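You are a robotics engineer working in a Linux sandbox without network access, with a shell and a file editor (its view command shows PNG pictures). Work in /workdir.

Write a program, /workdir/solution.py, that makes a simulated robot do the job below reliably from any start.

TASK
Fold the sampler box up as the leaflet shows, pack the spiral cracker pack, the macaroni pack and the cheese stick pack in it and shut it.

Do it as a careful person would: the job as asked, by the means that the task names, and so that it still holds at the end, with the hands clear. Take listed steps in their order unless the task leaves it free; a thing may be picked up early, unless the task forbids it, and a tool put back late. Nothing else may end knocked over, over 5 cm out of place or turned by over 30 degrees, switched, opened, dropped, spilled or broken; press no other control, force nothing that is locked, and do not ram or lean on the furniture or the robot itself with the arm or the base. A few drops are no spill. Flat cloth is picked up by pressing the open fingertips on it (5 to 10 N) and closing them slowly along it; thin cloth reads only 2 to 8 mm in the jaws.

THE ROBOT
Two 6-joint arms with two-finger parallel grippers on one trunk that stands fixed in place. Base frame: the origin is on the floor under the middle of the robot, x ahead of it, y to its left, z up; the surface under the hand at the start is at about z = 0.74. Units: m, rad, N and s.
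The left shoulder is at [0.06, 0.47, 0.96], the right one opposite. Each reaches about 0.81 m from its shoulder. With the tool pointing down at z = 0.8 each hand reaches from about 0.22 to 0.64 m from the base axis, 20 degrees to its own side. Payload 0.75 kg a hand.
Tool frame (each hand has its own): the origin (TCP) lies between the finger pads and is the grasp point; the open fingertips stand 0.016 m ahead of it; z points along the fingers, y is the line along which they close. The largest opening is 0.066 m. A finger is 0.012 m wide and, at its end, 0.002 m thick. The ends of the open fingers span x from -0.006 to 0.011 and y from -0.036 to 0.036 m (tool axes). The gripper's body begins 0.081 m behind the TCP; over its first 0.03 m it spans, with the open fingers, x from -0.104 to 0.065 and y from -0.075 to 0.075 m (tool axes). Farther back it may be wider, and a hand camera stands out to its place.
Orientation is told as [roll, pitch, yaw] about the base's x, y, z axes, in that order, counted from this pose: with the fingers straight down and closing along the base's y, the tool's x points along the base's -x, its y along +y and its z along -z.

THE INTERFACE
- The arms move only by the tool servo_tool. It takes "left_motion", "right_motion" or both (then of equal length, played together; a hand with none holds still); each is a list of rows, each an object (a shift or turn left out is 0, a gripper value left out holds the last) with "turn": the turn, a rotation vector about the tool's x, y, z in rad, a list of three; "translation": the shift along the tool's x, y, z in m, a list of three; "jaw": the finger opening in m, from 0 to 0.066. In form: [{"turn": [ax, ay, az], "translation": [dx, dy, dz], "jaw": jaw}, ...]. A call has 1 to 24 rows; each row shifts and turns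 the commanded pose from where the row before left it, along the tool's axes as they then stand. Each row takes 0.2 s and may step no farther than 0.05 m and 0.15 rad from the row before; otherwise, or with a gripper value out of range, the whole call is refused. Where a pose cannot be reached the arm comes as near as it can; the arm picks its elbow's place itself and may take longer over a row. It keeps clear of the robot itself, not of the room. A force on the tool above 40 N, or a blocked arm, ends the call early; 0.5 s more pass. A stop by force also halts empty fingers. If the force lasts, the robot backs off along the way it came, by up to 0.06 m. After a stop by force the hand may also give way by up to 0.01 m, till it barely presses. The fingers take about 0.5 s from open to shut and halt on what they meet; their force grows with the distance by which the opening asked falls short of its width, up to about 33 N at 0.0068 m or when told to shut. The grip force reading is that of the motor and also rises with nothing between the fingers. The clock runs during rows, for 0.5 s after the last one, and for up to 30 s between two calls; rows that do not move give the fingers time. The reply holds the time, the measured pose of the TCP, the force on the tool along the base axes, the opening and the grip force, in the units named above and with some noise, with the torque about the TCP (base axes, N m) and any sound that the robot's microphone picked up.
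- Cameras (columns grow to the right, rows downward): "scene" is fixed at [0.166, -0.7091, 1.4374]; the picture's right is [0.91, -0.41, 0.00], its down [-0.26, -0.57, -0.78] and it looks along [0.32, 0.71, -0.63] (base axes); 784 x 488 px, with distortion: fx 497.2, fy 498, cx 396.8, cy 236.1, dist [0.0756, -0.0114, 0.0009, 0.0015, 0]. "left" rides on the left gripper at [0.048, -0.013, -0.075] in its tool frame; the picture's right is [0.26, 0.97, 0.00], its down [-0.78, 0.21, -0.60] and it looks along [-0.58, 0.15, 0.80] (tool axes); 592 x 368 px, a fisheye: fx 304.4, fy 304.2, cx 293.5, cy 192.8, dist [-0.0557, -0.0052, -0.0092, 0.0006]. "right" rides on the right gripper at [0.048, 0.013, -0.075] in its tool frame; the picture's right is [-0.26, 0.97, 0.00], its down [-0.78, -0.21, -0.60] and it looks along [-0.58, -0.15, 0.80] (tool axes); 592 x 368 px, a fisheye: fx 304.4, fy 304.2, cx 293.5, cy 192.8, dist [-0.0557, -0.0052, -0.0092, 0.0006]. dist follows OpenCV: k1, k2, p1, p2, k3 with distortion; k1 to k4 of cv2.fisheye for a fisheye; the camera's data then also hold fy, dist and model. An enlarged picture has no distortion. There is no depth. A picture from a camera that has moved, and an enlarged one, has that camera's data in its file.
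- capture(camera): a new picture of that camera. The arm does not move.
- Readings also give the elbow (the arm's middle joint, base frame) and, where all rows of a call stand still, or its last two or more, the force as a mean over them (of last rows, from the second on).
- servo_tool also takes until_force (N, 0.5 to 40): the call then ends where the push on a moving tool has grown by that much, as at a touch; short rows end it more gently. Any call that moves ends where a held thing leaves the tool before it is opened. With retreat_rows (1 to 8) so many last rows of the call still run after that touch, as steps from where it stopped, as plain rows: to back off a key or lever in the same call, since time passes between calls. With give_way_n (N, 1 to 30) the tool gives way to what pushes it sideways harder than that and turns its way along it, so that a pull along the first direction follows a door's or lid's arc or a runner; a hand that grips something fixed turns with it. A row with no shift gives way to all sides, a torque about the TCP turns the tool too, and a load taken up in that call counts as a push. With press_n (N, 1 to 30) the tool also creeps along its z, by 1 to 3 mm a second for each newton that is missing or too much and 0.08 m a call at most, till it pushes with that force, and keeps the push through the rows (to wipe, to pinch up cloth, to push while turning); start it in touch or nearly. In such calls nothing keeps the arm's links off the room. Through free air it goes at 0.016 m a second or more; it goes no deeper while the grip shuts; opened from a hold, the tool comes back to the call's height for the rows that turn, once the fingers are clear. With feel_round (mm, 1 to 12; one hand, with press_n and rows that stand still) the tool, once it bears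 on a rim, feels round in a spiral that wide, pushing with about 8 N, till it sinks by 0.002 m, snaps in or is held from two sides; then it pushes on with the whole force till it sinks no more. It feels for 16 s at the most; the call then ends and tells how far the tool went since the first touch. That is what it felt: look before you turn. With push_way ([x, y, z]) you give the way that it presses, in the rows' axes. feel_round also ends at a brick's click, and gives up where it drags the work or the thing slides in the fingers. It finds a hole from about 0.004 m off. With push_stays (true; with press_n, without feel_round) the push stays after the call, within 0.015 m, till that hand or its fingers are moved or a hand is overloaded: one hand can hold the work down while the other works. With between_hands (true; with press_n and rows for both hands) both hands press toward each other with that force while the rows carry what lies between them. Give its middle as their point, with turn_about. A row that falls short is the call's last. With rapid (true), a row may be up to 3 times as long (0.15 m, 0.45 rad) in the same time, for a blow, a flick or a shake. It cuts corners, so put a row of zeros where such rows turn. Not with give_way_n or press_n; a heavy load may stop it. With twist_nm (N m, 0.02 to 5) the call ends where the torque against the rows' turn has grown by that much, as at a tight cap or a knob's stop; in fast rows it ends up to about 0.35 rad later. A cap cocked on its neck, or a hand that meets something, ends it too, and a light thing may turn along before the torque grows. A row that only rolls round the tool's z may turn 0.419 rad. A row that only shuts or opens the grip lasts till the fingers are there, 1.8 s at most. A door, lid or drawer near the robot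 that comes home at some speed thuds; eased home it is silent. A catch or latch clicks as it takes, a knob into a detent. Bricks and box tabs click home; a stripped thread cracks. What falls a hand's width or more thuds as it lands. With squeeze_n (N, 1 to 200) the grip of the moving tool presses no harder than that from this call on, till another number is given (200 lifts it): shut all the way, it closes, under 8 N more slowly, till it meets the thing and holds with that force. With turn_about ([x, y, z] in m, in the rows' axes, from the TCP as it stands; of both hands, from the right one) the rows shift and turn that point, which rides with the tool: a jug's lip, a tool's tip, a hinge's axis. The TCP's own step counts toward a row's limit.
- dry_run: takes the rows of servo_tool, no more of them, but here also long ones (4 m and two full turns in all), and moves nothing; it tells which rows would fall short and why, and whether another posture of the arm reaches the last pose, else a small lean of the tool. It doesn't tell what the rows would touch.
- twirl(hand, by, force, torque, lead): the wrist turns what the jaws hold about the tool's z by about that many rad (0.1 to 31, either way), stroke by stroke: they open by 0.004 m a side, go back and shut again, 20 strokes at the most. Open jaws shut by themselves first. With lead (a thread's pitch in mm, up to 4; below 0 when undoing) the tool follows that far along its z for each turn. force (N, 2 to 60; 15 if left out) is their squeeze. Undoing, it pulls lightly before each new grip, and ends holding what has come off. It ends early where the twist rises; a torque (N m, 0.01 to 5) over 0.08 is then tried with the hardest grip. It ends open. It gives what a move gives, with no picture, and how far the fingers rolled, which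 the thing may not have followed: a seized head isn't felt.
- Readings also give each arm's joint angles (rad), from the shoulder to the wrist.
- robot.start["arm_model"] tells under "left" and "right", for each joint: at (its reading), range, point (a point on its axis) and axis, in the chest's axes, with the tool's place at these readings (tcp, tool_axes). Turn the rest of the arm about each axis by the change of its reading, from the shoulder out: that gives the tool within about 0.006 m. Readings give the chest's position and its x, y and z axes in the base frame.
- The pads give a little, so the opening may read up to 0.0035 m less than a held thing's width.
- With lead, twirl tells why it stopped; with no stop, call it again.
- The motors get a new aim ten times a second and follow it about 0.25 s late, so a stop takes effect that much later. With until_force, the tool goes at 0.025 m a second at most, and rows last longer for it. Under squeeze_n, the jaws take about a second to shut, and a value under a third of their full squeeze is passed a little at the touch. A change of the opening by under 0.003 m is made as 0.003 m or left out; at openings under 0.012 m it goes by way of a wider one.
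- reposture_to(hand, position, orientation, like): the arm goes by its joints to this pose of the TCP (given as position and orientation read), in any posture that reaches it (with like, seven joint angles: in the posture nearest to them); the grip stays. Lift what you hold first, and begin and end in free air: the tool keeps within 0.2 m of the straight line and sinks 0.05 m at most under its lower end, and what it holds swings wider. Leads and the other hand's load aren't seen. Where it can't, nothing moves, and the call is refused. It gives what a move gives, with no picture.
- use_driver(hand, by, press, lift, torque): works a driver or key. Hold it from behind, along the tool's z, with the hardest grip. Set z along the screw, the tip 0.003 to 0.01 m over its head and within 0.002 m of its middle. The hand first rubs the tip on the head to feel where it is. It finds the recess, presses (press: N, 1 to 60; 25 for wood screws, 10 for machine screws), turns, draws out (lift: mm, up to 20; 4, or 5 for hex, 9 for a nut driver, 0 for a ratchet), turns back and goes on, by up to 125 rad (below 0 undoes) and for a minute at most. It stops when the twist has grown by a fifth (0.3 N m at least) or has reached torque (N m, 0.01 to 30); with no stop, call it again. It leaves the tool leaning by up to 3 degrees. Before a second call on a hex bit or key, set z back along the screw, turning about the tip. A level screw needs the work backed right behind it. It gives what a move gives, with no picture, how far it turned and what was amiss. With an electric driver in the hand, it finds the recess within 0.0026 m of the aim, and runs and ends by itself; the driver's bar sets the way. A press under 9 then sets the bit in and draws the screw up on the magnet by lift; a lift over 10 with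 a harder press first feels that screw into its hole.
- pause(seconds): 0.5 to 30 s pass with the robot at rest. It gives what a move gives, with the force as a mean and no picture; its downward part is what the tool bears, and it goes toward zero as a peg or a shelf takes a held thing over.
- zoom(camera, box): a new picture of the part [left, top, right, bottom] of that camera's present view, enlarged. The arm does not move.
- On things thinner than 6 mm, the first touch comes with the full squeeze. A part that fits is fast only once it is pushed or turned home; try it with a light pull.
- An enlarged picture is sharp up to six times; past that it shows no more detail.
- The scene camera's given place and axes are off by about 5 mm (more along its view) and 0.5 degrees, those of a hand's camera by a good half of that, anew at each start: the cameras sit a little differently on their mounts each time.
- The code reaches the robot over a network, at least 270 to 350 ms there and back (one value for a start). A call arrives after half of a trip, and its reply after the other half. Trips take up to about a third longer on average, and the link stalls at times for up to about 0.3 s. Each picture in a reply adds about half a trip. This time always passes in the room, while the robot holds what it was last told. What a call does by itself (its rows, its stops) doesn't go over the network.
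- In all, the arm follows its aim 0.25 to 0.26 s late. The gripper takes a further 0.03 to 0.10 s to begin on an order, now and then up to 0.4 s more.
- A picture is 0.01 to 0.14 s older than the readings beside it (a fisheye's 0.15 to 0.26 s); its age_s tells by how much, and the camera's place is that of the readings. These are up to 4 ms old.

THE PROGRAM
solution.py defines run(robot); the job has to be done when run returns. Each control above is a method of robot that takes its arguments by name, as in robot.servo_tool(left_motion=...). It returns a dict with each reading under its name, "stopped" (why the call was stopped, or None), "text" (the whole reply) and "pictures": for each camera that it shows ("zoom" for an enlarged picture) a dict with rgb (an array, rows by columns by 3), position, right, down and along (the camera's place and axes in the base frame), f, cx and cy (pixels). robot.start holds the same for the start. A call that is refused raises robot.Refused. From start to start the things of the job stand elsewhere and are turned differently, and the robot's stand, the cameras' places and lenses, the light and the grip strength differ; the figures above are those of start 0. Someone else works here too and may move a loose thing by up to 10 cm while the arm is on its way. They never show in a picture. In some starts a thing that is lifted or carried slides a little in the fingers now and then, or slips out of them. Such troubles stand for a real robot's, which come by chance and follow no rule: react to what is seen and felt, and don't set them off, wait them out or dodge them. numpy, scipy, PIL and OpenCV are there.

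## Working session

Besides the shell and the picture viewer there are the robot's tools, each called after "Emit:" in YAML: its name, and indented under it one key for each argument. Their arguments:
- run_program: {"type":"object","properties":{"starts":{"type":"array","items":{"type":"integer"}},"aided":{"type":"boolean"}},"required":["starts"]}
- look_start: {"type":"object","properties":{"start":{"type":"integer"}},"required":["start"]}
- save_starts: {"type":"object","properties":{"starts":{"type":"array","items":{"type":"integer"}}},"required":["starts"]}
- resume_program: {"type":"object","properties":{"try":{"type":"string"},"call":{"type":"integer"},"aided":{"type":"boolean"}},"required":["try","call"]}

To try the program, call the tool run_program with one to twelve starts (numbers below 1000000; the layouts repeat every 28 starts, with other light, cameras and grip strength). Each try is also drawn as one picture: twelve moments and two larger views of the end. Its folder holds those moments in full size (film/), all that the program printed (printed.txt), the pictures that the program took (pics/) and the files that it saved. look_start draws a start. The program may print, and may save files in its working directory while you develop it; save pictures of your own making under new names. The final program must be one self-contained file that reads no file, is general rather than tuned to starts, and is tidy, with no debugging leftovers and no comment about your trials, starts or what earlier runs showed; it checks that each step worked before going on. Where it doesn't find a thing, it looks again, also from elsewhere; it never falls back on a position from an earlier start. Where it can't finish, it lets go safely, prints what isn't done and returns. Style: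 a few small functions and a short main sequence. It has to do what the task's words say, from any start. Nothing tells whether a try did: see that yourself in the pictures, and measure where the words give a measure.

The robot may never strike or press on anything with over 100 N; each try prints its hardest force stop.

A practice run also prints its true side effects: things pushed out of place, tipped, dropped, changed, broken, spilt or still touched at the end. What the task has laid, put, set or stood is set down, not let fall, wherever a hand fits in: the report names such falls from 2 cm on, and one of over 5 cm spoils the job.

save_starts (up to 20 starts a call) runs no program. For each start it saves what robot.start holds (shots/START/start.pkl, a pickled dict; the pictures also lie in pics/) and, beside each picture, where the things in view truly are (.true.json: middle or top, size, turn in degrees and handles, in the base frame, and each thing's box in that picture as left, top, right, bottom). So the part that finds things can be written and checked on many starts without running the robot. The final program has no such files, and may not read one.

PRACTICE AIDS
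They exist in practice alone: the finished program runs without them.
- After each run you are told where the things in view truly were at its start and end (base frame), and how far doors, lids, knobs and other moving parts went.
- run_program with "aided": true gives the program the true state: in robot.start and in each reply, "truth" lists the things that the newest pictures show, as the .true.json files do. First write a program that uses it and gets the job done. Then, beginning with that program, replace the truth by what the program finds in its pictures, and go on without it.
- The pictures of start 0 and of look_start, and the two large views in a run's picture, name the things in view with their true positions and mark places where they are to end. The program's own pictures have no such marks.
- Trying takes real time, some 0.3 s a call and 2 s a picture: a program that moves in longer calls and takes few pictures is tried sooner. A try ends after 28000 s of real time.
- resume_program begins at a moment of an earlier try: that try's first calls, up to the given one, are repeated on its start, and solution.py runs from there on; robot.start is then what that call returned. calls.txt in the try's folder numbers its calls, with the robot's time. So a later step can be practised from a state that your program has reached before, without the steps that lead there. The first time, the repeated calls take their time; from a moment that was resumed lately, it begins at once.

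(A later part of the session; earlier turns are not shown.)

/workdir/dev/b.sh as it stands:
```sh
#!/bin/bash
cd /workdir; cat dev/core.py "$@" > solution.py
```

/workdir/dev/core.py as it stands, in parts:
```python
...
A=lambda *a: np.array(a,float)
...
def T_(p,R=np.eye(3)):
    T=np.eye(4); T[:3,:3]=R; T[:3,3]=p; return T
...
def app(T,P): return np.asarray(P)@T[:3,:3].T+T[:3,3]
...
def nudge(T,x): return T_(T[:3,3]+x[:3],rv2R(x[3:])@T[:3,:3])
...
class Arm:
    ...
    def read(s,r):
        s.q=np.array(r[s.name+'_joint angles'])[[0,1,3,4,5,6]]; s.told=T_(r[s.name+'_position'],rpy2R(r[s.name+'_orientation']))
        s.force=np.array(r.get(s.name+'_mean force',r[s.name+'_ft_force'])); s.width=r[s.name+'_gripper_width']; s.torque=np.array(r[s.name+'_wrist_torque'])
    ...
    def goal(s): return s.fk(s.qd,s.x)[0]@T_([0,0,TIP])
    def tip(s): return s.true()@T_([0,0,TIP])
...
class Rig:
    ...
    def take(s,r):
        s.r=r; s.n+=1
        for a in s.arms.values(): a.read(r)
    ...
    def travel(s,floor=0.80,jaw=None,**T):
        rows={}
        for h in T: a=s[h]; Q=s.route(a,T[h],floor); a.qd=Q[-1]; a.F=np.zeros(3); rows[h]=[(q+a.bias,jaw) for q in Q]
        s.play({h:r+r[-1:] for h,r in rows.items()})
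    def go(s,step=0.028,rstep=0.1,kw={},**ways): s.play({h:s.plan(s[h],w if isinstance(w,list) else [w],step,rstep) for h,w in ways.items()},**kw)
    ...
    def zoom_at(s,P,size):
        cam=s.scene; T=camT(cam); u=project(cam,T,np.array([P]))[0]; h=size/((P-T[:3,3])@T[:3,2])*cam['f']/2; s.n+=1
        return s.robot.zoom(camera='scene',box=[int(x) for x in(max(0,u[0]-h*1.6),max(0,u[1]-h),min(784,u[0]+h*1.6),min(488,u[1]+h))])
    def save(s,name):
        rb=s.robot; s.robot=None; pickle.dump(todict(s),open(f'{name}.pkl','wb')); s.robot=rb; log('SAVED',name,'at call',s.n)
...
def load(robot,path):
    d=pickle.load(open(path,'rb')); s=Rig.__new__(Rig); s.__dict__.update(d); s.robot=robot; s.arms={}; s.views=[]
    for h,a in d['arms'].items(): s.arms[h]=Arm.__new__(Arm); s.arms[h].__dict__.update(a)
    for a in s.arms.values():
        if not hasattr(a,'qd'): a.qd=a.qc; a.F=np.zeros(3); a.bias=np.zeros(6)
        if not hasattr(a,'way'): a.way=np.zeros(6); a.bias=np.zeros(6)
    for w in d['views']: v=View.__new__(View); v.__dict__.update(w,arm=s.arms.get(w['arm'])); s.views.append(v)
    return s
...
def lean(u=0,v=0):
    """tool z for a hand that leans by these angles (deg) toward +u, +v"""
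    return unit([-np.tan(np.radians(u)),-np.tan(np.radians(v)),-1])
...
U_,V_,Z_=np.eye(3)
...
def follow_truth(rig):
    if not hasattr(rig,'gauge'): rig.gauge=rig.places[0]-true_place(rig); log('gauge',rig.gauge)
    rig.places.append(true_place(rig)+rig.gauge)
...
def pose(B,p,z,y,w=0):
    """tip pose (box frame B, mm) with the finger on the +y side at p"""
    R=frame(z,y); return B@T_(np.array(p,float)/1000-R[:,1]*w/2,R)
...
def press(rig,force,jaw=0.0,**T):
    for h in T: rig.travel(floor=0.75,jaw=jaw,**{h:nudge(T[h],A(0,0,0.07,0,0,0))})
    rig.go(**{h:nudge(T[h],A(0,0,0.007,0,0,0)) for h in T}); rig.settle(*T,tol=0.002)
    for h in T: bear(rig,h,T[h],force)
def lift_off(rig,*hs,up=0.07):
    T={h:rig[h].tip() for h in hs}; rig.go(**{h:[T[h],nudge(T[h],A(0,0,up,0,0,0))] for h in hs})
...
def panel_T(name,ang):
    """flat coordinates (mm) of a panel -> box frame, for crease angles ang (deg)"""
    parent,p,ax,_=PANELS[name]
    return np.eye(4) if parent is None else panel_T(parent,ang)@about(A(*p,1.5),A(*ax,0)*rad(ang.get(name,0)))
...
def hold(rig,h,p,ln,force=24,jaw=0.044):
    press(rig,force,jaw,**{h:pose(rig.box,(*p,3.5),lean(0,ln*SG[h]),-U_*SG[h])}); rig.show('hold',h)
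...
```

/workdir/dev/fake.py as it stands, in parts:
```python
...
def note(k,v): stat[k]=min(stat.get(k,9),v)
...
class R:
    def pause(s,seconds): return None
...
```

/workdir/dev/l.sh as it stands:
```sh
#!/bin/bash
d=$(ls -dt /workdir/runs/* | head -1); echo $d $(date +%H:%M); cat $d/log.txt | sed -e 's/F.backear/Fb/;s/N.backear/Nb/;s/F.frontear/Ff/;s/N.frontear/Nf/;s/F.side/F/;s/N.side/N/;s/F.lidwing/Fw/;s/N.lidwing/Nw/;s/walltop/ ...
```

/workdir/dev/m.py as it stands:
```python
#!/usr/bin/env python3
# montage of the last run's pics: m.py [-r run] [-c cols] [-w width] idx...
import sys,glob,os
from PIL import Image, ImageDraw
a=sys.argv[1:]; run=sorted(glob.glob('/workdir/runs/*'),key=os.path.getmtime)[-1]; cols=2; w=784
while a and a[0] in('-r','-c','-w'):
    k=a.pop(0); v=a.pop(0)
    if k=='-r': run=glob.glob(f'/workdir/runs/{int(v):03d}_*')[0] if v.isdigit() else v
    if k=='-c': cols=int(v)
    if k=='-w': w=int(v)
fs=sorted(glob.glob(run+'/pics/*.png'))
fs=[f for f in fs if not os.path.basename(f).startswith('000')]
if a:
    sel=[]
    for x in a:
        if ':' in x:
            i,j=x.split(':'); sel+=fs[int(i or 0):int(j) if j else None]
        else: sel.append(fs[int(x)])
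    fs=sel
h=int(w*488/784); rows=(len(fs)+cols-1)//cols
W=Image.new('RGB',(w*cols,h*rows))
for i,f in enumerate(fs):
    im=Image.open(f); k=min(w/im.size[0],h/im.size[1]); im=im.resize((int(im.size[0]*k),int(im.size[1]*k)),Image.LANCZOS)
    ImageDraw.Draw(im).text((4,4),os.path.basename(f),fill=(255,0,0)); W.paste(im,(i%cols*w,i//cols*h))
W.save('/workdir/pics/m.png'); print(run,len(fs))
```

View /workdir/start0/pics/000_scene.png

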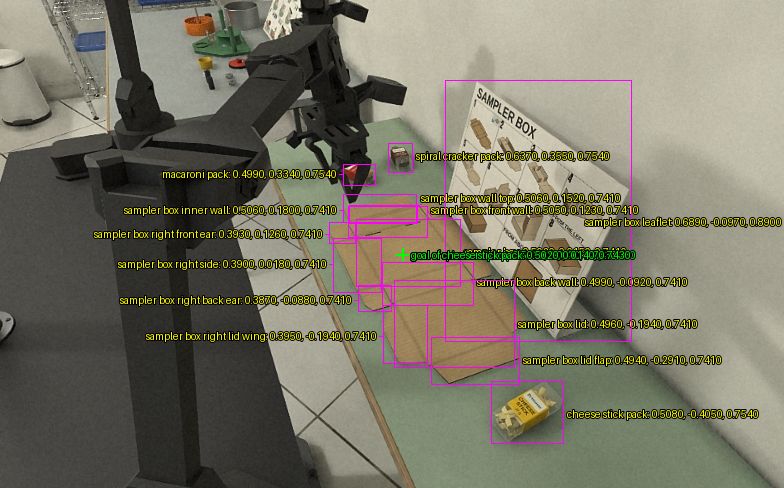

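```bash
cd /workdir && dev/l.sh 200 70; cat runs/044_start13/calls.txt | tail -3; ls runs/044_start13 runs/044_start13/pics
```

```text
/workdir/runs/044_start13 19:12
199 over w=0.0361 g=0.5 [49.3 51.4 51.3] [49.2 84.8 37.5] [-5 4 6] front=91 inner=93 Fb=93 Ff=93 F=89 Nb=94 Nf=92 top=16 ([0.396, 0.051], -180.0) 
200 squeeze w=0.0125 g=23.7 [50.3 68.8 29.6] [50.3 81.3 29.4] [-6 4 10] front=90 inner=129 Fb=93 Ff=90 F=90 Nb=94 Nf=90 top=38 ([0.396, 0.051], -180.0) 
206 press w=0.0 g=23.4 [-54.1 76.8 55.5] [-54.1 76.8 55.5] [1 1 16] back=-1 front=90 inner=120 Fb=93 Ff=90 F=90 Nb=94 Nf=90 N=89 top=59 ([0.396, 0.05], 180.0) 
207 light w=0.0091 g=9.7 [50.2 72.8 21.7] [50.2 81.9 21.6] [4 -3 13] front=90 inner=103 Fb=93 Ff=90 F=90 Nb=94 Nf=90 N=89 top=78 ([0.396, 0.05], 180.0) 
TEXT ['heard: click, click']
208 press w=0.0 g=22.3 [-54.2 76.6 53.6] [-54.2 76.6 53.6] [2 2 24] back=-1 front=90 inner=99 Fb=93 Ff=90 F=90 Nb=94 Nf=90 N=89 top=81 ([0.396, 0.05], 180.0) 
210 home w=0.0 g=23.0 [-54.2 76.4 51.9] [-54.2 76.4 51.9] [-1 -4 27] front=90 inner=91 Fb=93 Ff=90 F=90 Nb=94 Nf=90 N=89 top=89 ([0.396, 0.05], 180.0) 
214 off w=0.066 g=0.1 [57.8 44.4 111.3] [57.3 110.4 109.9] [-1 0 -3] front=89 inner=90 Fb=93 Ff=90 F=90 Nb=94 Nf=90 N=89 top=89 ([0.397, 0.052], 180.0) 
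220 hold t=501 | l [-0.6 -39. 3.4] c[-12 15 -30] F[-1 3 24] | front=89 inner=90 Fb=93 Ff=90 F=90 Nb=94 Nf=90 N=89 top=89 ([0.397, 0.052, 0.741], 180.0) 
SAVED front at call 220
226 down w=0.0598 g=0.0 [75.4 -226.1 1.5] [135.1 -226.1 -0.8] [6 3 30] front=89 inner=90 Fb=93 Ff=90 F=90 Nb=94 N=89 top=89 ([0.397, 0.052], 180.0) 
227 shut w=0.0481 g=9.1 [75.2 -226.7 1.2] [123.2 -227.1 -0.9] [6 3 22] front=89 inner=90 Fb=93 Ff=90 F=90 Nb=94 N=89 top=89 ([0.397, 0.052], 180.0) 
228 roll w=0.0278 g=0.0 [75.9 -226.3 1.9] [101.5 -226.2 12.8] [-5 0 25] front=89 inner=90 Fb=93 Fw=6 F=90 Nb=94 N=89 top=89 ([0.397, 0.052], 180.0) 
229 open w=0.0655 g=0.1 [62.8 -227.8 15.7] [123.1 -227.7 41.3] [1 2 -3] front=89 inner=90 Fb=93 Fw=6 F=90 Nb=94 N=89 top=89 ([0.397, 0.052], 180.0) 
231 down w=0.0595 g=0.0 [73.9 -225. 1.8] [133.4 -224.7 -0.7] [0 0 28] front=89 inner=90 Fb=93 Ff=90 Fw=6 F=90 Nb=94 N=89 top=89 ([0.397, 0.052], 180.0) 
232 shut w=0.0499 g=9.7 [74. -225.9 1.2] [123.8 -225.9 -1. ] [6 3 21] front=89 inner=90 Fb=93 Ff=90 Fw=6 F=90 Nb=94 N=89 top=89 ([0.397, 0.052], 180.0) 
233 roll w=0.0455 g=6.6 [76.9 -225.3 2.7] [118.4 -225.5 21.4] [8 7 15] front=89 inner=90 Fb=93 Fw=36 F=90 Nb=94 N=89 top=89 ([0.397, 0.052], 180.0) 
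234 open w=0.0655 g=0.2 [72.5 -226.9 18.8] [132.4 -227.7 45.4] [0 1 -4] front=89 inner=90 Fb=93 Ff=90 Fw=14 F=90 Nb=94 N=89 top=89 ([0.397, 0.051], 179.0) 
236 down w=0.0593 g=0.1 [72.3 -226. 1.3] [131.6 -226.3 -0.8] [-2 -2 29] front=89 inner=90 Fb=93 Ff=90 Fw=14 F=90 Nb=94 N=89 top=89 ([0.397, 0.051], 179.0) 
237 shut w=0.0499 g=10.4 [72.1 -226.2 0.8] [121.9 -226.4 -1.1] [5 2 22] front=89 inner=90 Fb=93 Ff=90 Fw=14 F=90 Nb=94 N=89 top=89 ([0.397, 0.051], 179.0) 
UNREACHABLE right [0.4879 -0.1738 0.7553] 0.0042 [0.71 0.62 1.83 -0.88 0.26 3.01]
238 roll w=0.0398 g=7.8 [80.2 -226.9 3.4] [114.5 -226.1 23.6] [10 7 13] front=89 inner=90 Fb=93 Fw=48 F=90 Nb=94 N=89 top=89 ([0.397, 0.051], 179.0) 
UNREACHABLE right [0.4907 -0.1753 0.7535] 0.005 [0.71 0.63 1.82 -0.91 0.25 3.01]
239 open w=0.066 g=0.2 [75.9 -228.8 18.4] [132.5 -227.8 52.4] [2 4 -3] front=89 inner=90 Fb=93 Ff=90 Fw=22 F=90 Nb=94 N=89 top=89 ([0.397, 0.051], 179.0) 
241 beside w=0.066 g=0.0 [65.9 -224.5 8.5] [131.9 -224.4 8.3] [-5 -3 1] front=89 inner=90 Fb=93 Ff=90 Fw=22 F=90 Nb=94 N=89 top=89 ([0.397, 0.051], 179.0) 
242 up w=0.066 g=0.1 [21.5 -225.7 28.3] [87.5 -226. 28.4] [9 5 -2] front=89 inner=90 Fb=93 Fw=82 F=90 Nb=94 N=89 top=89 ([0.396, 0.051], 179.0) 
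244 top 174 F=13 w=0.066 g=0.0 [-18.8 -227.8 13.2] [46.8 -227.5 6.1] [5 1 7] front=89 inner=90 Fb=93 Fw=172 F=90 Nb=94 N=89 top=89 ([0.396, 0.051], 179.0) 
246 back w=0.066 g=0.1 [26. -226.1 70.7] [92. -225.9 70.2] [0 0 -4] front=89 inner=90 Fb=93 Ff=90 Fw=102 F=90 Nb=94 N=89 top=89 ([0.396, 0.051], 179.0) 
252 down w=0.059 g=0.1 [-133.1 -226.9 -1.1] [-74.2 -227. 1.4] [0 0 28] front=89 inner=90 Fb=93 Ff=90 F=90 Nb=94 N=89 top=89 ([0.396, 0.051], 179.0) 
253 shut w=0.0504 g=9.9 [-124.9 -227.4 -0.9] [-74.5 -227.5 0.9] [-6 -6 31] front=89 inner=90 Fb=93 Ff=90 F=90 Nb=94 N=89 top=89 ([0.396, 0.051], 179.0) 
254 roll w=0.0484 g=9.2 [-118.3 -228.1 21.9] [-74.4 -228. 1.6] [-6 -8 28] front=89 inner=90 Fb=93 F=90 Nb=94 Nw=33 N=89 top=89 ([0.396, 0.051], 179.0) 
255 open w=0.066 g=0.1 [-129.9 -226.3 48.8] [-69.9 -225.6 21.2] [3 2 -4] front=89 inner=90 Fb=93 Ff=90 F=90 Nb=94 Nw=11 N=89 top=89 ([0.396, 0.051], 179.0) 
261 down w=0.0593 g=0.7 [-134.6 -225.1 -1.3] [-75.4 -225.2 0.9] [0 1 32] front=89 inner=90 Fb=93 Ff=90 F=90 Nb=94 Nw=11 N=89 top=89 ([0.396, 0.051], 179.0) 
262 shut w=0.0489 g=9.4 [-123.2 -224.8 -0.7] [-74.3 -224.8 1.2] [-4 -4 30] front=89 inner=90 Fb=93 Ff=90 F=90 Nb=94 Nw=11 N=89 top=89 ([0.396, 0.051], 179.0) 
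263 roll w=0.0437 g=7.5 [-113.6 -225.9 24.8] [-76.1 -225.6 2.3] [-6 -7 27] front=89 inner=90 Fb=93 F=90 Nb=94 Nw=50 N=89 top=89 ([0.396, 0.051], 179.0) 
264 open w=0.0658 g=0.1 [-126.2 -220.8 54.4] [-69.7 -219.8 20.7] [4 3 -4] front=89 inner=90 Fb=93 Ff=90 F=90 Nb=94 Nw=21 N=89 top=89 ([0.396, 0.051], 179.0) 
266 beside w=0.0658 g=0.1 [-130.5 -225. 8.3] [-64.7 -225. 8.7] [0 0 1] front=89 inner=90 Fb=93 Ff=90 F=90 Nb=94 Nw=21 N=89 top=89 ([0.396, 0.051], 179.0) 
267 up w=0.066 g=1.4 [-87.5 -221.2 29.7] [-21.5 -220.5 29.4] [-7 -4 3] front=89 inner=90 Fb=93 F=90 Nb=94 Nw=82 N=89 top=89 ([0.396, 0.051], 179.0) 
269 top 147 F=13 w=0.066 g=1.0 [-56.6 -224.2 19. ] [9.2 -224.2 23.7] [-6 0 5] front=89 inner=90 Fb=93 Fw=102 F=90 Nb=94 Nw=145 N=89 ([0.396, 0.051], 179.0) 
271 back w=0.0658 g=0.0 [-92.1 -221.3 75.3] [-26.3 -220.9 75.4] [0 0 -3] front=89 inner=90 Fb=93 Ff=90 F=90 Nb=94 Nw=86 N=89 top=89 ([0.397, 0.051], 179.0) 
SAVED wings at call 271
275 down w=0.0585 g=0.1 [-0.7 -337.7 -0.9] [-0.5 -279.2 1.3] [-1 -1 26] front=89 inner=90 Fb=93 Ff=90 F=90 Nb=94 N=89 top=89 ([0.397, 0.051], 179.0) 
276 shut w=0.0481 g=9.6 [-1.5 -327.7 -0.9] [-1.2 -279.7 0.7] [-4 -3 26] front=89 inner=90 Fb=93 Fw=102 F=90 Nb=94 N=89 top=89 ([0.397, 0.051], 179.0) 
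277 roll w=0.0463 g=8.8 [-1.2 -320.7 21.1] [-0.9 -278.4 2.2] [-3 -3 26] front=89 inner=90 Fb=93 Fw=102 F=90 flap=30 Nb=94 N=89 top=89 ([0.397, 0.051], 179.0) 
278 open w=0.066 g=0.1 [-3.3 -334.4 44.7] [-2.9 -274.3 17.4] [0 2 -3] front=89 inner=90 Fb=93 Fw=102 F=90 flap=10 Nb=94 N=89 top=89 ([0.397, 0.051], 179.0) 
280 down w=0.059 g=0.1 [-2.2 -338.3 -1.6] [-2.2 -279.3 0.6] [-1 -1 28] front=89 inner=90 Fb=93 Ff=90 F=90 flap=10 Nb=94 N=89 top=89 ([0.397, 0.051], 179.0) 
281 shut w=0.0473 g=9.8 [-1.2 -326.2 -0.3] [-1.1 -278.9 1.3] [-5 -4 27] front=89 inner=90 Fb=93 Fw=102 F=90 flap=10 Nb=94 N=89 top=89 ([0.397, 0.051], 179.0) 
282 roll w=0.0429 g=6.0 [-1.8 -318.8 23.6] [-1.7 -281.9 1.8] [-3 -4 27] front=89 inner=90 Fb=93 Fw=102 F=90 flap=46 Nb=94 Nw=86 N=89 ([0.397, 0.051], 179.0) 
283 open w=0.066 g=0.0 [-3.9 -335. 49.5] [-3.8 -278.5 15.6] [4 4 -4] front=89 inner=90 Fb=93 F=90 flap=19 Nb=94 Nw=86 N=89 top=89 ([0.397, 0.051], 179.0) 
284 beside w=0.066 g=0.1 [0.6 -334.4 9.2] [0.7 -268.4 9.2] [0 1 1] front=89 inner=90 Fb=93 Fw=102 F=90 flap=19 Nb=94 N=89 top=89 ([0.397, 0.051], 179.0) 
285 up w=0.066 g=0.2 [2.8 -290.1 29.3] [2.9 -224.1 29.3] [-3 -6 2] front=89 inner=90 Fb=93 Fw=102 F=90 flap=83 Nb=94 Nw=86 N=89 ([0.397, 0.051], 179.0) 
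287 top 174 F=13 w=0.0658 g=0.2 [1.3 -256.8 5.2] [1.1 -191.1 9.4] [4 1 18] front=89 inner=90 Fb=93 Fw=102 F=90 flap=172 Nb=94 Nw=86 N=89 ([0.397, 0.051], 179.0) 
289 back w=0.066 g=0.1 [-0.8 -293.4 71.8] [-0.9 -227.4 71.9] [1 0 -3] front=89 inner=90 Fb=93 Fw=102 F=90 flap=103 Nb=94 N=89 top=89 ([0.397, 0.051], 179.0) 
SAVED flap at call 289
288 648.9 s pause
289 651.3 s servo_tool
290 651.7 s zoom
runs/044_start13:
calls.txt
film
film.png
flap.pkl
front.pkl
log.txt
pics
printed.txt
solution.py
wings.pkl

runs/044_start13/pics:
345_zoom.json
345_zoom.png
```

```bash
cd /workdir && ls -la pics | head -50; ls runs; ls runs/001*/pics | head -20
```

```text
total 10860
drwxr-xr-x 2 agent agent    4096 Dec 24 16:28 .
drwxr-xr-x 7 agent agent    4096 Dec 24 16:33 ..
-rw-r--r-- 1 agent agent 2848783 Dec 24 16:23 all_a.png
-rw-r--r-- 1 agent agent 2698172 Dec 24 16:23 all_b.png
-rw-r--r-- 1 agent agent 3153103 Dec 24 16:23 all_c.png
-rw-r--r-- 1 agent agent  425894 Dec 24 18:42 m.png
-rw-r--r-- 1 agent agent 1979060 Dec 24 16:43 t.png
003_start0
004_start0
005_start0
006_start16
006_start23
007_start23
008_start13
009_start13
010_start13
011_start13
012_start13
013_start13
014_start13
015_start13
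016_start13
017_start13
018_start13
019_start13
020_start13
021_start13
022_start13
023_start13
024_start13
025_start13
026_start13
027_start13
028_start0
028_start2
029_start0
029_start2
030_start13
031_start13
032_start13
033_start13
034_start13
035_start13
036_start13
037_start13
038_start13
039_start13
040_start13
041_start13
042_start13
043_start13
044_start13ls: cannot access 'runs/001*/pics': No such file or directory
```

```bash
cd /workdir && ls runs/003*/pics runs/004*/pics runs/005*/pics | head -60; ls /workdir /workdir/start0 /workdir/start0/pics
```

```text
runs/003_start0/pics:
000_left.json
000_left.png
000_right.json
000_right.png
000_scene.json
000_scene.png
001_zoom.json
001_zoom.png
002_zoom.json
002_zoom.png
003_zoom.json
003_zoom.png
004_zoom.json
004_zoom.png
005_zoom.json
005_zoom.png

runs/004_start0/pics:
000_left.json
000_left.png
000_right.json
000_right.png
000_scene.json
000_scene.png

runs/005_start0/pics:
000_left.json
000_left.png
000_right.json
000_right.png
000_scene.json
000_scene.png
002_zoom.json
002_zoom.png
005_zoom.json
005_zoom.png
006_zoom.json
006_zoom.png
007_right.json
007_right.png
010_zoom.json
010_zoom.png
011_zoom.json
011_zoom.png
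015_left.json
015_left.png
016_zoom.json
016_zoom.png
017_zoom.json
017_zoom.png
019_left.json
019_left.png
/workdir:
dev
pics
runs
shots
solution.py
start0

/workdir/start0:
pics

/workdir/start0/pics:
000_left.json
000_left.png
000_right.json
000_right.png
000_scene.json
000_scene.png
```

View /workdir/runs/003_start0/pics/001_zoom.png

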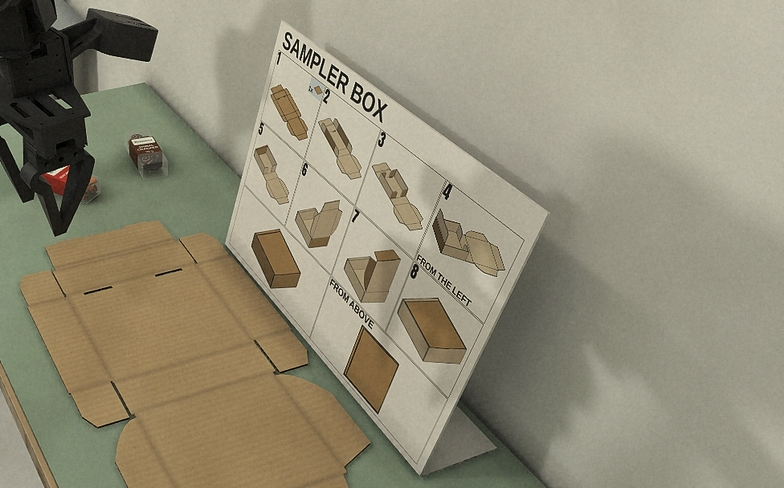

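```bash
cd /workdir && cat > dev/e2.py <<'EOF'
def back_up(rig,h='right'):
    def P(b,l,ln,z=0): return pose(rig.box,app(panel_T('near_wing',dict(back=b,lid=l,near_wing=87)),A(-112,-235,1.5))+Z_*z,lean(0,ln),U_)
    rig.travel(floor=0.80,jaw=0.03,**{h:P(0,0,-35,50)}); rig.go(**{h:P(0,0,-35)}); note(rig,h,'astride')
    rig.go(**{h:[(P(0,0,-35),0.0)]*4},kw=dict(squeeze_n=8)); note(rig,h,'grip')
    rig.go(**{h:[P(b,0,-35+b*0.5) for b in np.linspace(0,90,16)]}); note(rig,h,'up')
    rig.take(rig.robot.pause(seconds=6))
    rig.go(**{h:[P(b,0,-35+b*0.5) for b in np.linspace(90,55,6)]+[(P(55,0,-7),0.025)]*3+[nudge(P(55,0,-7),A(0,0.03,0.05,0,0,0))]}); note(rig,h,'off')
def shut(rig,h='right'):
    def P(b,l,ln,out=0,d=-262): return pose(rig.box,app(panel_T('lid',dict(back=b,lid=l)),A(0,d,-3-out)),lean(0,ln),U_)
    rig.travel(floor=0.80,jaw=0.0,**{h:nudge(P(40,0,-55),A(0,-0.03,0.08,0,0,0))}); rig.go(**{h:P(40,0,-55)}); note(rig,h,'behind')
    rig.go(**{h:[P(b,0,-55) for b in np.linspace(40,90,8)]}); note(rig,h,'up')
    for l0,l1 in((0,30),(30,60),(60,75),(75,88)):
        rig.go(**{h:[P(90,l,-55+l*0.22,d=-262-l*0.05) for l in np.linspace(l0,l1,6)]}); note(rig,h,f'lid {l1}')
        rig.zoom_at(app(rig.box,A(0,-0.02,0.06)),0.3)
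    T=P(90,90,-35,-2,-266); rig.go(**{h:[(T,None,6)]*3}); note(rig,h,'press'); rig.take(rig.robot.pause(seconds=8)); note(rig,h,'held')
    lift_off(rig,h); note(rig,h,'off'); rig.take(rig.robot.pause(seconds=5)); note(rig,h,'later'); rig.zoom_at(app(rig.box,A(0,-0.02,0.06)),0.3)
def run(robot):
    rig=load(robot,'/workdir/runs/044_start13/flap.pkl'); h='right'
    lift_off(rig,'left'); hold(rig,'left',(0,35),25,jaw=0.03); back_up(rig); rig.zoom_at(app(rig.box,A(0,-0.05,0.06)),0.35); follow_truth(rig)
    lift_off(rig,'left',up=0.09); T=pose(rig.box,(0,92,22),lean(0,45),-U_); rig.travel(floor=0.78,jaw=0.0,left=nudge(T,A(0,0.02,0.07,0,0,0))); rig.go(left=T); rig.save('back'); shut(rig)
EOF
python3 dev/fake.py dev/e2.py -v | awk '!s[$0]++'
```

```text
hold l[0.7  0.69 1.68 0.68 0.55 1.73]
astride r[0.61 0.37 2.32 1.37 0.47 0.92]
grip r[0.61 0.37 2.32 1.37 0.47 0.92]
up r[ 1.13  0.87  0.7  -0.14  1.7   2.75]
off r[1.02 0.37 1.44 0.01 1.21 2.62]
-- back 679
behind r[0.38 0.38 2.1  1.36 0.86 0.88]
up r[0.69 0.4  1.77 1.22 0.7  1.39]
lid r[0.82 0.55 1.49 0.91 0.65 1.79]
lid r[0.91 0.76 1.2  0.64 0.67 2.1 ]
lid r[0.94 0.87 1.08 0.53 0.7  2.2 ]
lid r[0.95 0.95 0.99 0.46 0.72 2.27]
press r[0.95 0.97 0.98 0.45 0.73 2.28]
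held r[0.95 0.97 0.98 0.45 0.73 2.28]
off r[0.95 0.87 0.93 0.39 0.86 2.37]
later r[0.95 0.87 0.93 0.39 0.86 2.37]
```

```bash
cd /workdir && dev/b.sh dev/e2.py
```

```text
(no output)
```

Emit:
resume_program:
  try: "runs/044_start13"
  call: 289
  aided: true

```text
start 13: the program ran to its end; ended at 728 s after 32 calls; force stops 0; side effects: sampler front is still touched; sampler macaronis is still touched; picture: runs/045_start13/film.png
truly, at the start (base frame, m): sampler box middle [0.411, 0.001, 0.741], turned -179.0 degrees; spiral cracker pack middle [0.624, 0.186, 0.754], turned 34.0 degrees; sampler box inside top [0.411, -0.001, 0.743], turned -179.0 degrees; macaroni pack middle [0.476, 0.299, 0.754], turned 73.0 degrees; cheese stick pack middle [0.37, -0.385, 0.754], turned -119.0 degrees; sampler box right back ear middle [0.301, -0.107, 0.741], turned to 0.0 degrees (shut 90.0, open 0.0); sampler box back wall middle [0.413, -0.106, 0.741], turned to -0.0 degrees (shut 90.0, open 0.0); sampler box right side middle [0.299, -0.001, 0.741], turned to 0.0 degrees (shut 90.0, open 0.0); sampler box right lid wing middle [0.312, -0.213, 0.741], turned to 0.0 degrees (shut 90.0, open 0.0); sampler box lid middle [0.414, -0.208, 0.741], turned to 0.0 degrees (shut 90.0, open 0.0); sampler box right front ear middle [0.298, 0.107, 0.741], turned to -0.0 degrees (shut 90.0, open 0.0); sampler box inner wall middle [0.409, 0.166, 0.741], turned to -0.0 degrees (shut 90.0, open 0.0); sampler box wall top middle [0.409, 0.137, 0.741], turned to -0.0 degrees (shut 90.0, open 0.0); sampler box front wall middle [0.41, 0.108, 0.741], turned to -0.0 degrees (shut 90.0, open 0.0); sampler box left back ear middle [0.525, -0.104, 0.741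], turned to 0.0 degrees (shut 90.0, open 0.0); sampler box leaflet middle [0.641, -0.124, 0.89], turned -90.0 degrees
truly, at the end (base frame, m): sampler box middle [0.394, 0.063, 0.741], turned 178.0 degrees; spiral cracker pack middle [0.624, 0.186, 0.754], turned 34.0 degrees; sampler box inside top [0.394, 0.061, 0.743], turned 178.0 degrees; macaroni pack middle [0.481, 0.297, 0.754], turned 74.0 degrees; cheese stick pack middle [0.37, -0.385, 0.754], turned -119.0 degrees; sampler box front wall middle [0.397, 0.145, 0.767], turned to 89.4 degrees (shut 90.0, open 0.0); sampler box inner wall middle [0.397, 0.137, 0.767], turned to 87.7 degrees (shut 90.0, open 0.0); sampler box wall top middle [0.397, 0.141, 0.792], turned to 91.5 degrees (shut 90.0, open 0.0); sampler box left front ear middle [0.454, 0.139, 0.767], turned to 89.6 degrees (shut 90.0, open 0.0); sampler box right front ear middle [0.34, 0.143, 0.767], turned to 89.6 degrees (shut 90.0, open 0.0); sampler box right side middle [0.308, 0.066, 0.767], turned to 89.4 degrees (shut 90.0, open 0.0); sampler box left side middle [0.481, 0.06, 0.767], turned to 89.9 degrees (shut 90.0, open 0.0); sampler box right back ear middle [0.333, -0.011, 0.767], turned to 94.1 degrees (shut 90.0, open 0.0); sampler box left back ear middle [0.449, -0.016, 0.767], turned to 92.8 degrees (shut 90.0, open 0.0); sampler box back wall middle [0.39, -0.041, 0.755], turned to 31.3 degrees (shut 90.0, open 0.0); sampler box lid middle [0.387, -0.128, 0.808], turned to -0.2 degrees (shut 90.0, open 0.0)
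truly, parts that move: sampler box right back ear turns from 90 (shut) to 0 (open) degrees: 0 at the start, 0 to 94.3 on the way, 94.1 at the end; sampler box back wall turns from 90 (shut) to 0 (open) degrees: -0 at the start, -1.4 to 74.1 on the way, 31.3 at the end; sampler box right side turns from 90 (shut) to 0 (open) degrees: 0 at the start, 0 to 89.4 on the way, 89.4 at the end; sampler box right lid wing turns from 90 (shut) to 0 (open) degrees: 0 at the start, 0 to 146.7 on the way, 86 at the end; sampler box lid turns from 90 (shut) to 0 (open) degrees: 0 at the start, -2.5 to 7.3 on the way, -0.2 at the end; sampler box right front ear turns from 90 (shut) to 0 (open) degrees: -0 at the start, -0 to 92 on the way, 89.6 at the end; sampler box inner wall turns from 90 (shut) to 0 (open) degrees: -0 at the start, -0 to 128.8 on the way, 87.7 at the end; sampler box wall top turns from 90 (shut) to 0 (open) degrees: -0 at the start, -0 to 91.5 on the way, 91.5 at the end
```

```bash
cd /workdir && dev/l.sh 220 70; python3 dev/m.py -c 3 -w 500
```

```text
/workdir/runs/045_start13 19:21
295 hold t=660 | l [-0.4 31.9 9.5] c[-15 22 -39] F[-1 -2 33] | front=89 inner=90 Ff=90 Fw=102 F=90 lid=-1 flap=102 Nf=90 Nw=86 N=89 top=89 ([0.396, 0.052, 0.75], 179.0) 
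297 astride w=0.0299 g=0.0 [-94.5 -236.8 32. ] [-64.6 -236.9 32.5] [1 0 2] front=89 inner=88 Fb=93 Ff=90 F=90 lid=-2 flap=102 Nf=90 Nw=86 N=89 top=91 ([0.396, 0.053], 179.0) 
298 grip w=0.0023 g=8.4 [-83.1 -237.1 29.7] [-80.8 -237.2 29.8] [0 1 2] front=89 inner=88 Fb=93 Ff=90 F=90 lid=-2 flap=101 Nf=90 Nw=90 N=89 top=91 ([0.397, 0.055], 179.0) 
299 up w=0.0026 g=8.5 [-89.9 -55.6 152.4] [-87.3 -55.5 152.4] [-5 -11 2] back=74 front=89 inner=88 Ff=90 F=90 lid=7 flap=111 Nf=90 Nw=89 N=89 top=92 ([0.394, 0.06], 177.0) 
301 off w=0.0244 g=0.1 [-102.1 -116.2 190.5] [-77.7 -115.9 190.3] [-3 -6 -1] back=31 front=89 inner=88 Fb=93 Ff=90 F=90 Nb=94 Nf=90 Nw=86 N=89 top=92 ([0.394, 0.061], 177.0) 
SAVED back at call 305
307 behind w=0.0 g=24.7 [4.1 -223.1 117.2] [4.1 -223.1 117.2] [-3 -3 2] front=89 inner=88 Ff=90 Fw=102 F=90 lid=-1 flap=122 Nf=90 Nw=86 N=89 top=92 ([0.394, 0.065], 178.0) 
308 up w=0.0 g=24.5 [-3.2 -84.7 181.3] [-3.2 -84.7 181.3] [-4 -4 1] front=90 inner=88 Ff=90 Fw=102 F=90 flap=103 Nf=90 Nw=86 N=89 top=92 ([0.394, 0.064], 178.0) 
309 lid 30 w=0.0 g=24.6 [-4.4 -19.6 165.4] [-4.4 -19.6 165.4] [-4 -6 1] back=31 front=89 inner=88 Fb=93 Ff=90 F=90 Nb=94 Nf=90 N=89 top=92 ([0.394, 0.064], 178.0) 
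311 lid 60 w=0.0 g=24.9 [-5.1 28.8 117. ] [-5.1 28.8 117. ] [-5 -6 1] back=31 front=89 inner=88 Fb=93 Ff=90 F=90 Nb=94 Nf=90 N=89 top=92 ([0.394, 0.063], 178.0) 
313 lid 75 w=0.0 g=24.0 [-4.9 43.7 85.3] [-4.9 43.7 85.3] [-5 -8 2] back=31 front=89 inner=88 Fb=93 Ff=90 F=90 Nb=94 Nf=90 N=89 top=92 ([0.394, 0.063], 178.0) 
315 lid 88 w=0.0 g=24.7 [-4.3 49.6 54.8] [-4.3 49.6 54.8] [-5 -8 1] back=31 front=89 inner=88 Fb=93 Ff=90 F=90 Nb=94 Nf=90 N=89 top=92 ([0.394, 0.063], 178.0) 
317 press w=0.0 g=24.4 [-7.5 42.2 26.1] [-7.5 42.2 26.1] [-5 -8 2] back=31 front=89 inner=88 Fb=93 Ff=90 F=90 Nb=94 Nf=90 N=89 top=92 ([0.394, 0.063], 178.0) 
318 held w=0.0 g=24.3 [-7. 42.9 25.9] [-7. 42.9 25.9] [-4 -6 2] back=31 front=89 inner=88 Fb=93 Ff=90 F=90 Nb=94 Nf=90 N=89 top=92 ([0.394, 0.063], 178.0) 
319 off w=0.0 g=24.6 [-12.3 40.6 83.2] [-12.3 40.6 83.2] [2 0 -3] back=31 front=89 inner=88 Fb=93 Ff=90 F=90 Nb=94 Nf=90 N=89 top=92 ([0.394, 0.063], 178.0) 
320 later w=0.0 g=24.2 [-11.8 41.1 86.6] [-11.8 41.1 86.6] [1 1 -3] back=31 front=89 inner=88 Fb=93 Ff=90 F=90 Nb=94 Nf=90 N=89 top=92 ([0.394, 0.063], 178.0) 
/workdir/runs/045_start13 6
```

View /workdir/pics/m.png

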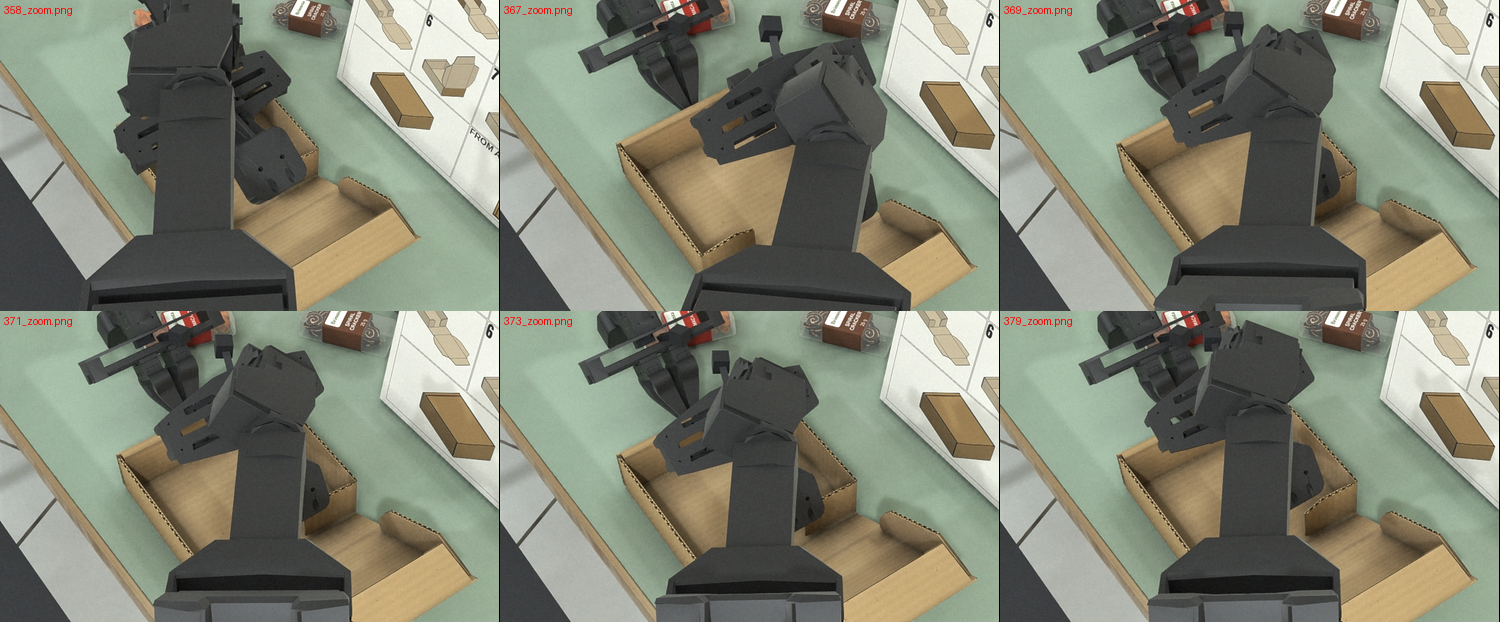

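```bash
cd /workdir && python3 - <<'EOF'
s=open('dev/e2.py').read()
s=s.replace("""rig.travel(floor=0.80,jaw=0.0,**{h:nudge(P(40,0,-55),A(0,-0.03,0.08,0,0,0))}); rig.go(**{h:P(40,0,-55)})""","""T=P(15,0,-55); rig.go(**{h:nudge(rig[h].goal(),A(0,-0.03,0.05,0,0,0))}); rig.travel(floor=0.80,jaw=0.0,**{h:nudge(T,A(0,-0.09,0.14,0,0,0))}); rig.go(**{h:[T@T_([0,0,-0.06]),T]})""").replace("np.linspace(40,90,8)","np.linspace(15,90,12)")
s=s[:s.index('def run')]+"""def run(robot):
    rig=load(robot,'/workdir/runs/045_start13/back.pkl'); shut(rig)
"""
open('dev/e2.py','w').write(s)
EOF
python3 dev/fake.py dev/e2.py | awk '!s[$0]++'; dev/b.sh dev/e2.py
```

```text
(no output)
```

Emit:
resume_program:
  try: "runs/045_start13"
  call: 305
  aided: true

```text
start 13: the program ran to its end; ended at 732 s after 17 calls; force stops 3, the hardest at 40 N; side effects: sampler front is still touched; picture: runs/046_start13/film.png
truly, at the start (base frame, m): sampler box middle [0.411, 0.001, 0.741], turned -179.0 degrees; spiral cracker pack middle [0.624, 0.186, 0.754], turned 34.0 degrees; sampler box inside top [0.411, -0.001, 0.743], turned -179.0 degrees; macaroni pack middle [0.476, 0.299, 0.754], turned 73.0 degrees; cheese stick pack middle [0.37, -0.385, 0.754], turned -119.0 degrees; sampler box right back ear middle [0.301, -0.107, 0.741], turned to 0.0 degrees (shut 90.0, open 0.0); sampler box back wall middle [0.413, -0.106, 0.741], turned to -0.0 degrees (shut 90.0, open 0.0); sampler box right side middle [0.299, -0.001, 0.741], turned to 0.0 degrees (shut 90.0, open 0.0); sampler box right lid wing middle [0.312, -0.213, 0.741], turned to 0.0 degrees (shut 90.0, open 0.0); sampler box lid middle [0.414, -0.208, 0.741], turned to 0.0 degrees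 (shut 90.0, open 0.0); sampler box right front ear middle [0.298, 0.107, 0.741], turned to -0.0 degrees (shut 90.0, open 0.0); sampler box inner wall middle [0.409, 0.166, 0.741], turned to -0.0 degrees (shut 90.0, open 0.0); sampler box wall top middle [0.409, 0.137, 0.741], turned to -0.0 degrees (shut 90.0, open 0.0); sampler box front wall middle [0.41, 0.108, 0.741], turned to -0.0 degrees (shut 90.0, open 0.0); sampler box left back ear middle [0.525, -0.104, 0.741], turned to 0.0 degrees (shut 90.0, open 0.0); sampler box leaflet middle [0.641, -0.124, 0.89], turned -90.0 degrees
truly, at the end (base frame, m): sampler box middle [0.434, 0.106, 0.82], turned -161.0 degrees; spiral cracker pack middle [0.624, 0.186, 0.754], turned 34.0 degrees; sampler box inside top [0.434, 0.107, 0.822], turned -161.0 degrees; cheese stick pack middle [0.37, -0.385, 0.754], turned -119.0 degrees; sampler box front wall middle [0.419, 0.149, 0.747], turned to 89.4 degrees (shut 90.0, open 0.0); sampler box inner wall middle [0.419, 0.148, 0.754], turned to 88.6 degrees (shut 90.0, open 0.0); sampler box right front ear middle [0.365, 0.13, 0.751], turned to 89.6 degrees (shut 90.0, open 0.0); sampler box back wall middle [0.435, 0.104, 0.916], turned to 61.5 degrees (shut 90.0, open 0.0); sampler box lid middle [0.41, 0.175, 0.985], turned to 1.7 degrees (shut 90.0, open 0.0); sampler box left back ear middle [0.487, 0.131, 0.9], turned to 94.4 degrees (shut 90.0, open 0.0); sampler box right back ear middle [0.377, 0.092, 0.899], turned to 95.6 degrees (shut 90.0, open 0.0); sampler box left lid wing middle [0.478, 0.216, 0.973], turned to 101.7 degrees (shut 90.0, open 0.0); sampler box right lid wing middle [0.326, 0.162, 0.972], turned to 85.9 degrees (shut 90.0, open 0.0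); sampler box left side middle [0.508, 0.158, 0.827], turned to 89.4 degrees (shut 90.0, open 0.0); sampler box right side middle [0.344, 0.101, 0.827], turned to 89.4 degrees (shut 90.0, open 0.0); sampler box lid flap middle [0.388, 0.239, 1.017], turned to 102.4 degrees (shut 90.0, open 0.0)
truly, parts that move: sampler box right back ear turns from 90 (shut) to 0 (open) degrees: 0 at the start, 0 to 112.8 on the way, 95.6 at the end; sampler box back wall turns from 90 (shut) to 0 (open) degrees: -0 at the start, -0 to 91.3 on the way, 61.5 at the end; sampler box right side turns from 90 (shut) to 0 (open) degrees: 0 at the start, 0 to 89.4 on the way, 89.4 at the end; sampler box right lid wing turns from 90 (shut) to 0 (open) degrees: 0 at the start, 0 to 89.7 on the way, 85.9 at the end; sampler box lid turns from 90 (shut) to 0 (open) degrees: 0 at the start, -2.5 to 7.3 on the way, 1.7 at the end; sampler box right front ear turns from 90 (shut) to 0 (open) degrees: -0 at the start, -0 to 90.9 on the way, 89.6 at the end; sampler box inner wall turns from 90 (shut) to 0 (open) degrees: -0 at the start, -0 to 90.4 on the way, 88.6 at the end; sampler box wall top turns from 90 (shut) to 0 (open) degrees: -0 at the start, -0 to 91.5 on the way, 90.6 at the end
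```

```bash
cd /workdir && dev/l.sh 220 70; python3 dev/m.py -c 3 -w 500
```

```text
/workdir/runs/046_start13 19:24
308 behind w=0.0 g=24.8 [6.1 -256.2 47.4] [6.1 -256.2 47.4] [-2 -1 3] back=31 front=89 inner=88 Fw=102 F=90 lid=-2 flap=103 Nf=90 Nw=86 N=89 top=92 ([0.394, 0.061], 177.0) 
309 up w=0.0 g=24.0 [-2.6 -85.8 181.5] [-2.6 -85.8 181.5] [-4 -4 1] back=48 front=89 inner=88 Fb=93 Fw=102 lid=2 flap=103 Nb=94 Nf=90 Nw=86 top=92 ([0.393, 0.06], 177.0) 
310 lid 30 w=0.0 g=24.5 [-0.3 -22.1 167.2] [-0.3 -22.1 167.2] [-4 -8 2] back=78 front=90 inner=88 Fb=93 Fw=102 F=90 Nb=94 Nf=90 Nw=86 top=92 ([0.394, 0.066], 177.0) 
312 lid 60 w=0.0 g=24.0 [33.6 21.1 158.2] [33.6 21.1 158.2] [-4 -16 20] back=91 front=90 inner=88 Fb=112 Fw=102 F=90 lid=2 Nb=112 Nf=91 Nw=86 top=91 ([0.425, 0.089], -169.0) 
TEXT ['stopped in row 6 (right hand): the force on the tool passed its limit at 40 N (the readings are from after the stop); the commanded pose is now the measured one']
314 lid 75 w=0.0 g=0.1 [42.9 44.1 168.7] [42.9 44.1 168.7] [2 2 2] back=87 front=89 inner=88 Fb=98 Fw=102 F=90 Nb=99 Nf=90 Nw=86 top=91 ([0.435, 0.099], -162.0) 
TEXT ['stopped in row 8 (right hand): the force on the tool passed its limit at 40 N (the readings are from after the stop); the commanded pose is now the measured one']
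316 lid 88 w=0.0 g=0.0 [41.9 55.6 169.7] [41.9 55.6 169.7] [5 6 3] back=91 front=90 inner=88 Fb=108 Fw=102 F=89 lid=2 Nb=108 Nf=91 N=89 top=91 ([0.435, 0.103], -162.0) 
TEXT ['stopped in row 5 (right hand): the force on the tool passed its limit at 40 N (the readings are from after the stop); the commanded pose is now the measured one']
318 press w=0.0 g=0.0 [41.6 57.8 170.1] [41.6 57.8 170.1] [5 6 4] back=91 front=90 inner=88 Fb=107 Fw=102 F=89 lid=2 Nb=107 Nf=91 N=89 top=91 ([0.436, 0.104], -161.0) 
319 held w=0.0 g=0.0 [41. 57.3 169.2] [41. 57.3 169.2] [3 4 2] back=89 front=89 inner=89 Fb=94 Fw=102 F=89 lid=2 Nb=96 Nf=90 N=89 top=91 ([0.437, 0.104], -160.0) 
320 off w=0.0 g=0.1 [40.6 55.2 230.4] [40.6 55.2 230.4] [0 0 -3] back=62 front=89 inner=89 Fb=94 Fw=102 F=89 lid=2 Nb=96 Nf=90 Nw=86 top=91 ([0.434, 0.106], -161.0) 
321 later w=0.0 g=0.0 [41. 55.6 234.6] [41. 55.6 234.6] [0 0 -3] back=62 front=89 inner=89 Fb=94 Fw=102 F=89 lid=2 Nb=96 Nf=90 Nw=86 top=91 ([0.434, 0.106], -161.0) 
/workdir/runs/046_start13 5
```

View /workdir/pics/m.png

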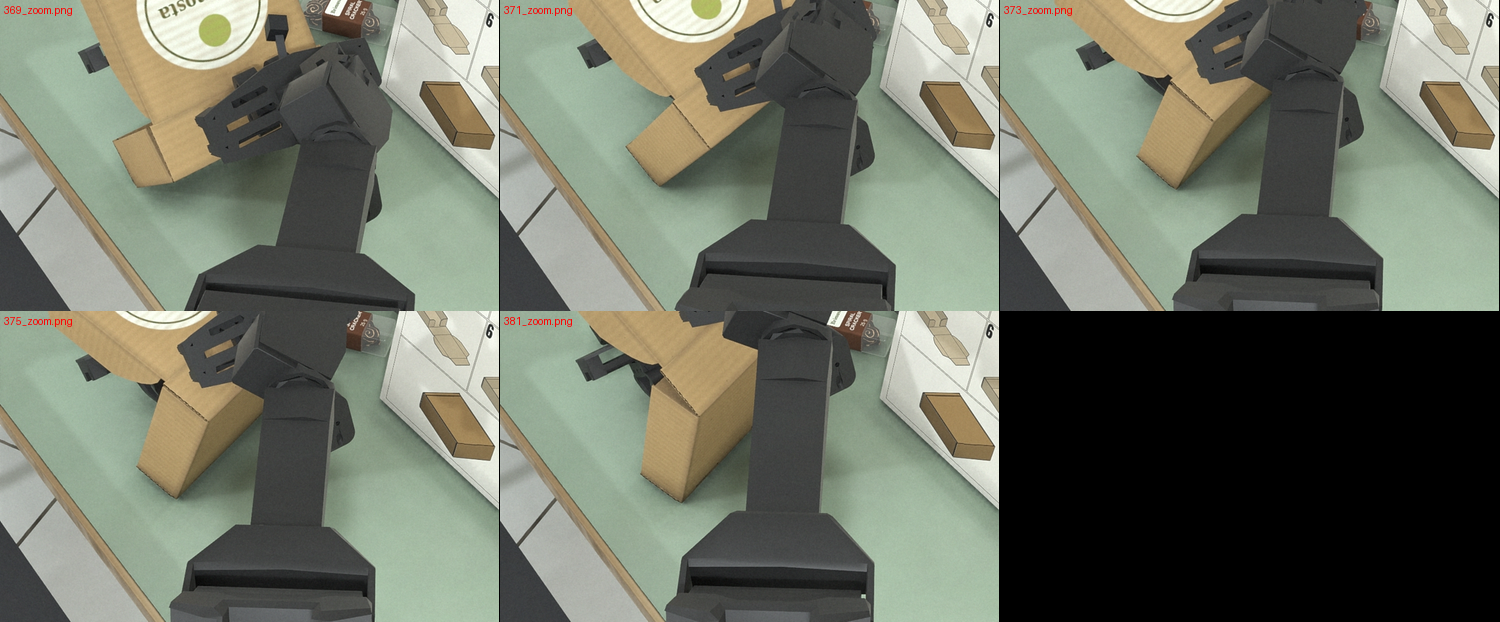

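```bash
cd /workdir; python3 - <<'EOF'
s=open('dev/e2.py').read()
s=s.replace("""        rig.zoom_at(app(rig.box,A(0,-0.02,0.06)),0.3)
    T=""","""        rig.zoom_at(app(rig.box,A(0,-0.02,0.06)),0.3)
        if l1==60: T=rig['left'].tip(); rig.go(left=[T,nudge(T,A(0,0.004,0.01,0,0,0)),nudge(T,A(0,0.06,0.04,0,0,0))]); note(rig,h,'alone')
    T=""")
s=s[:s.index('def run')]+"""def run(robot):
    rig=load(robot,'/workdir/runs/045_start13/back.pkl'); rig.go(left=nudge(rig['left'].goal(),A(0,0.02,0.08,0,0,0))); follow_truth(rig)
    press(rig,18,0.0,left=pose(rig.box,(0,79,55),lean(0,35),V_)); note(rig,'left','hold'); shut(rig)
"""
open('dev/e2.py','w').write(s)
EOF
python3 dev/fake.py dev/e2.py | awk '!s[$0]++'; dev/b.sh dev/e2.py
```

```text
(no output)
```

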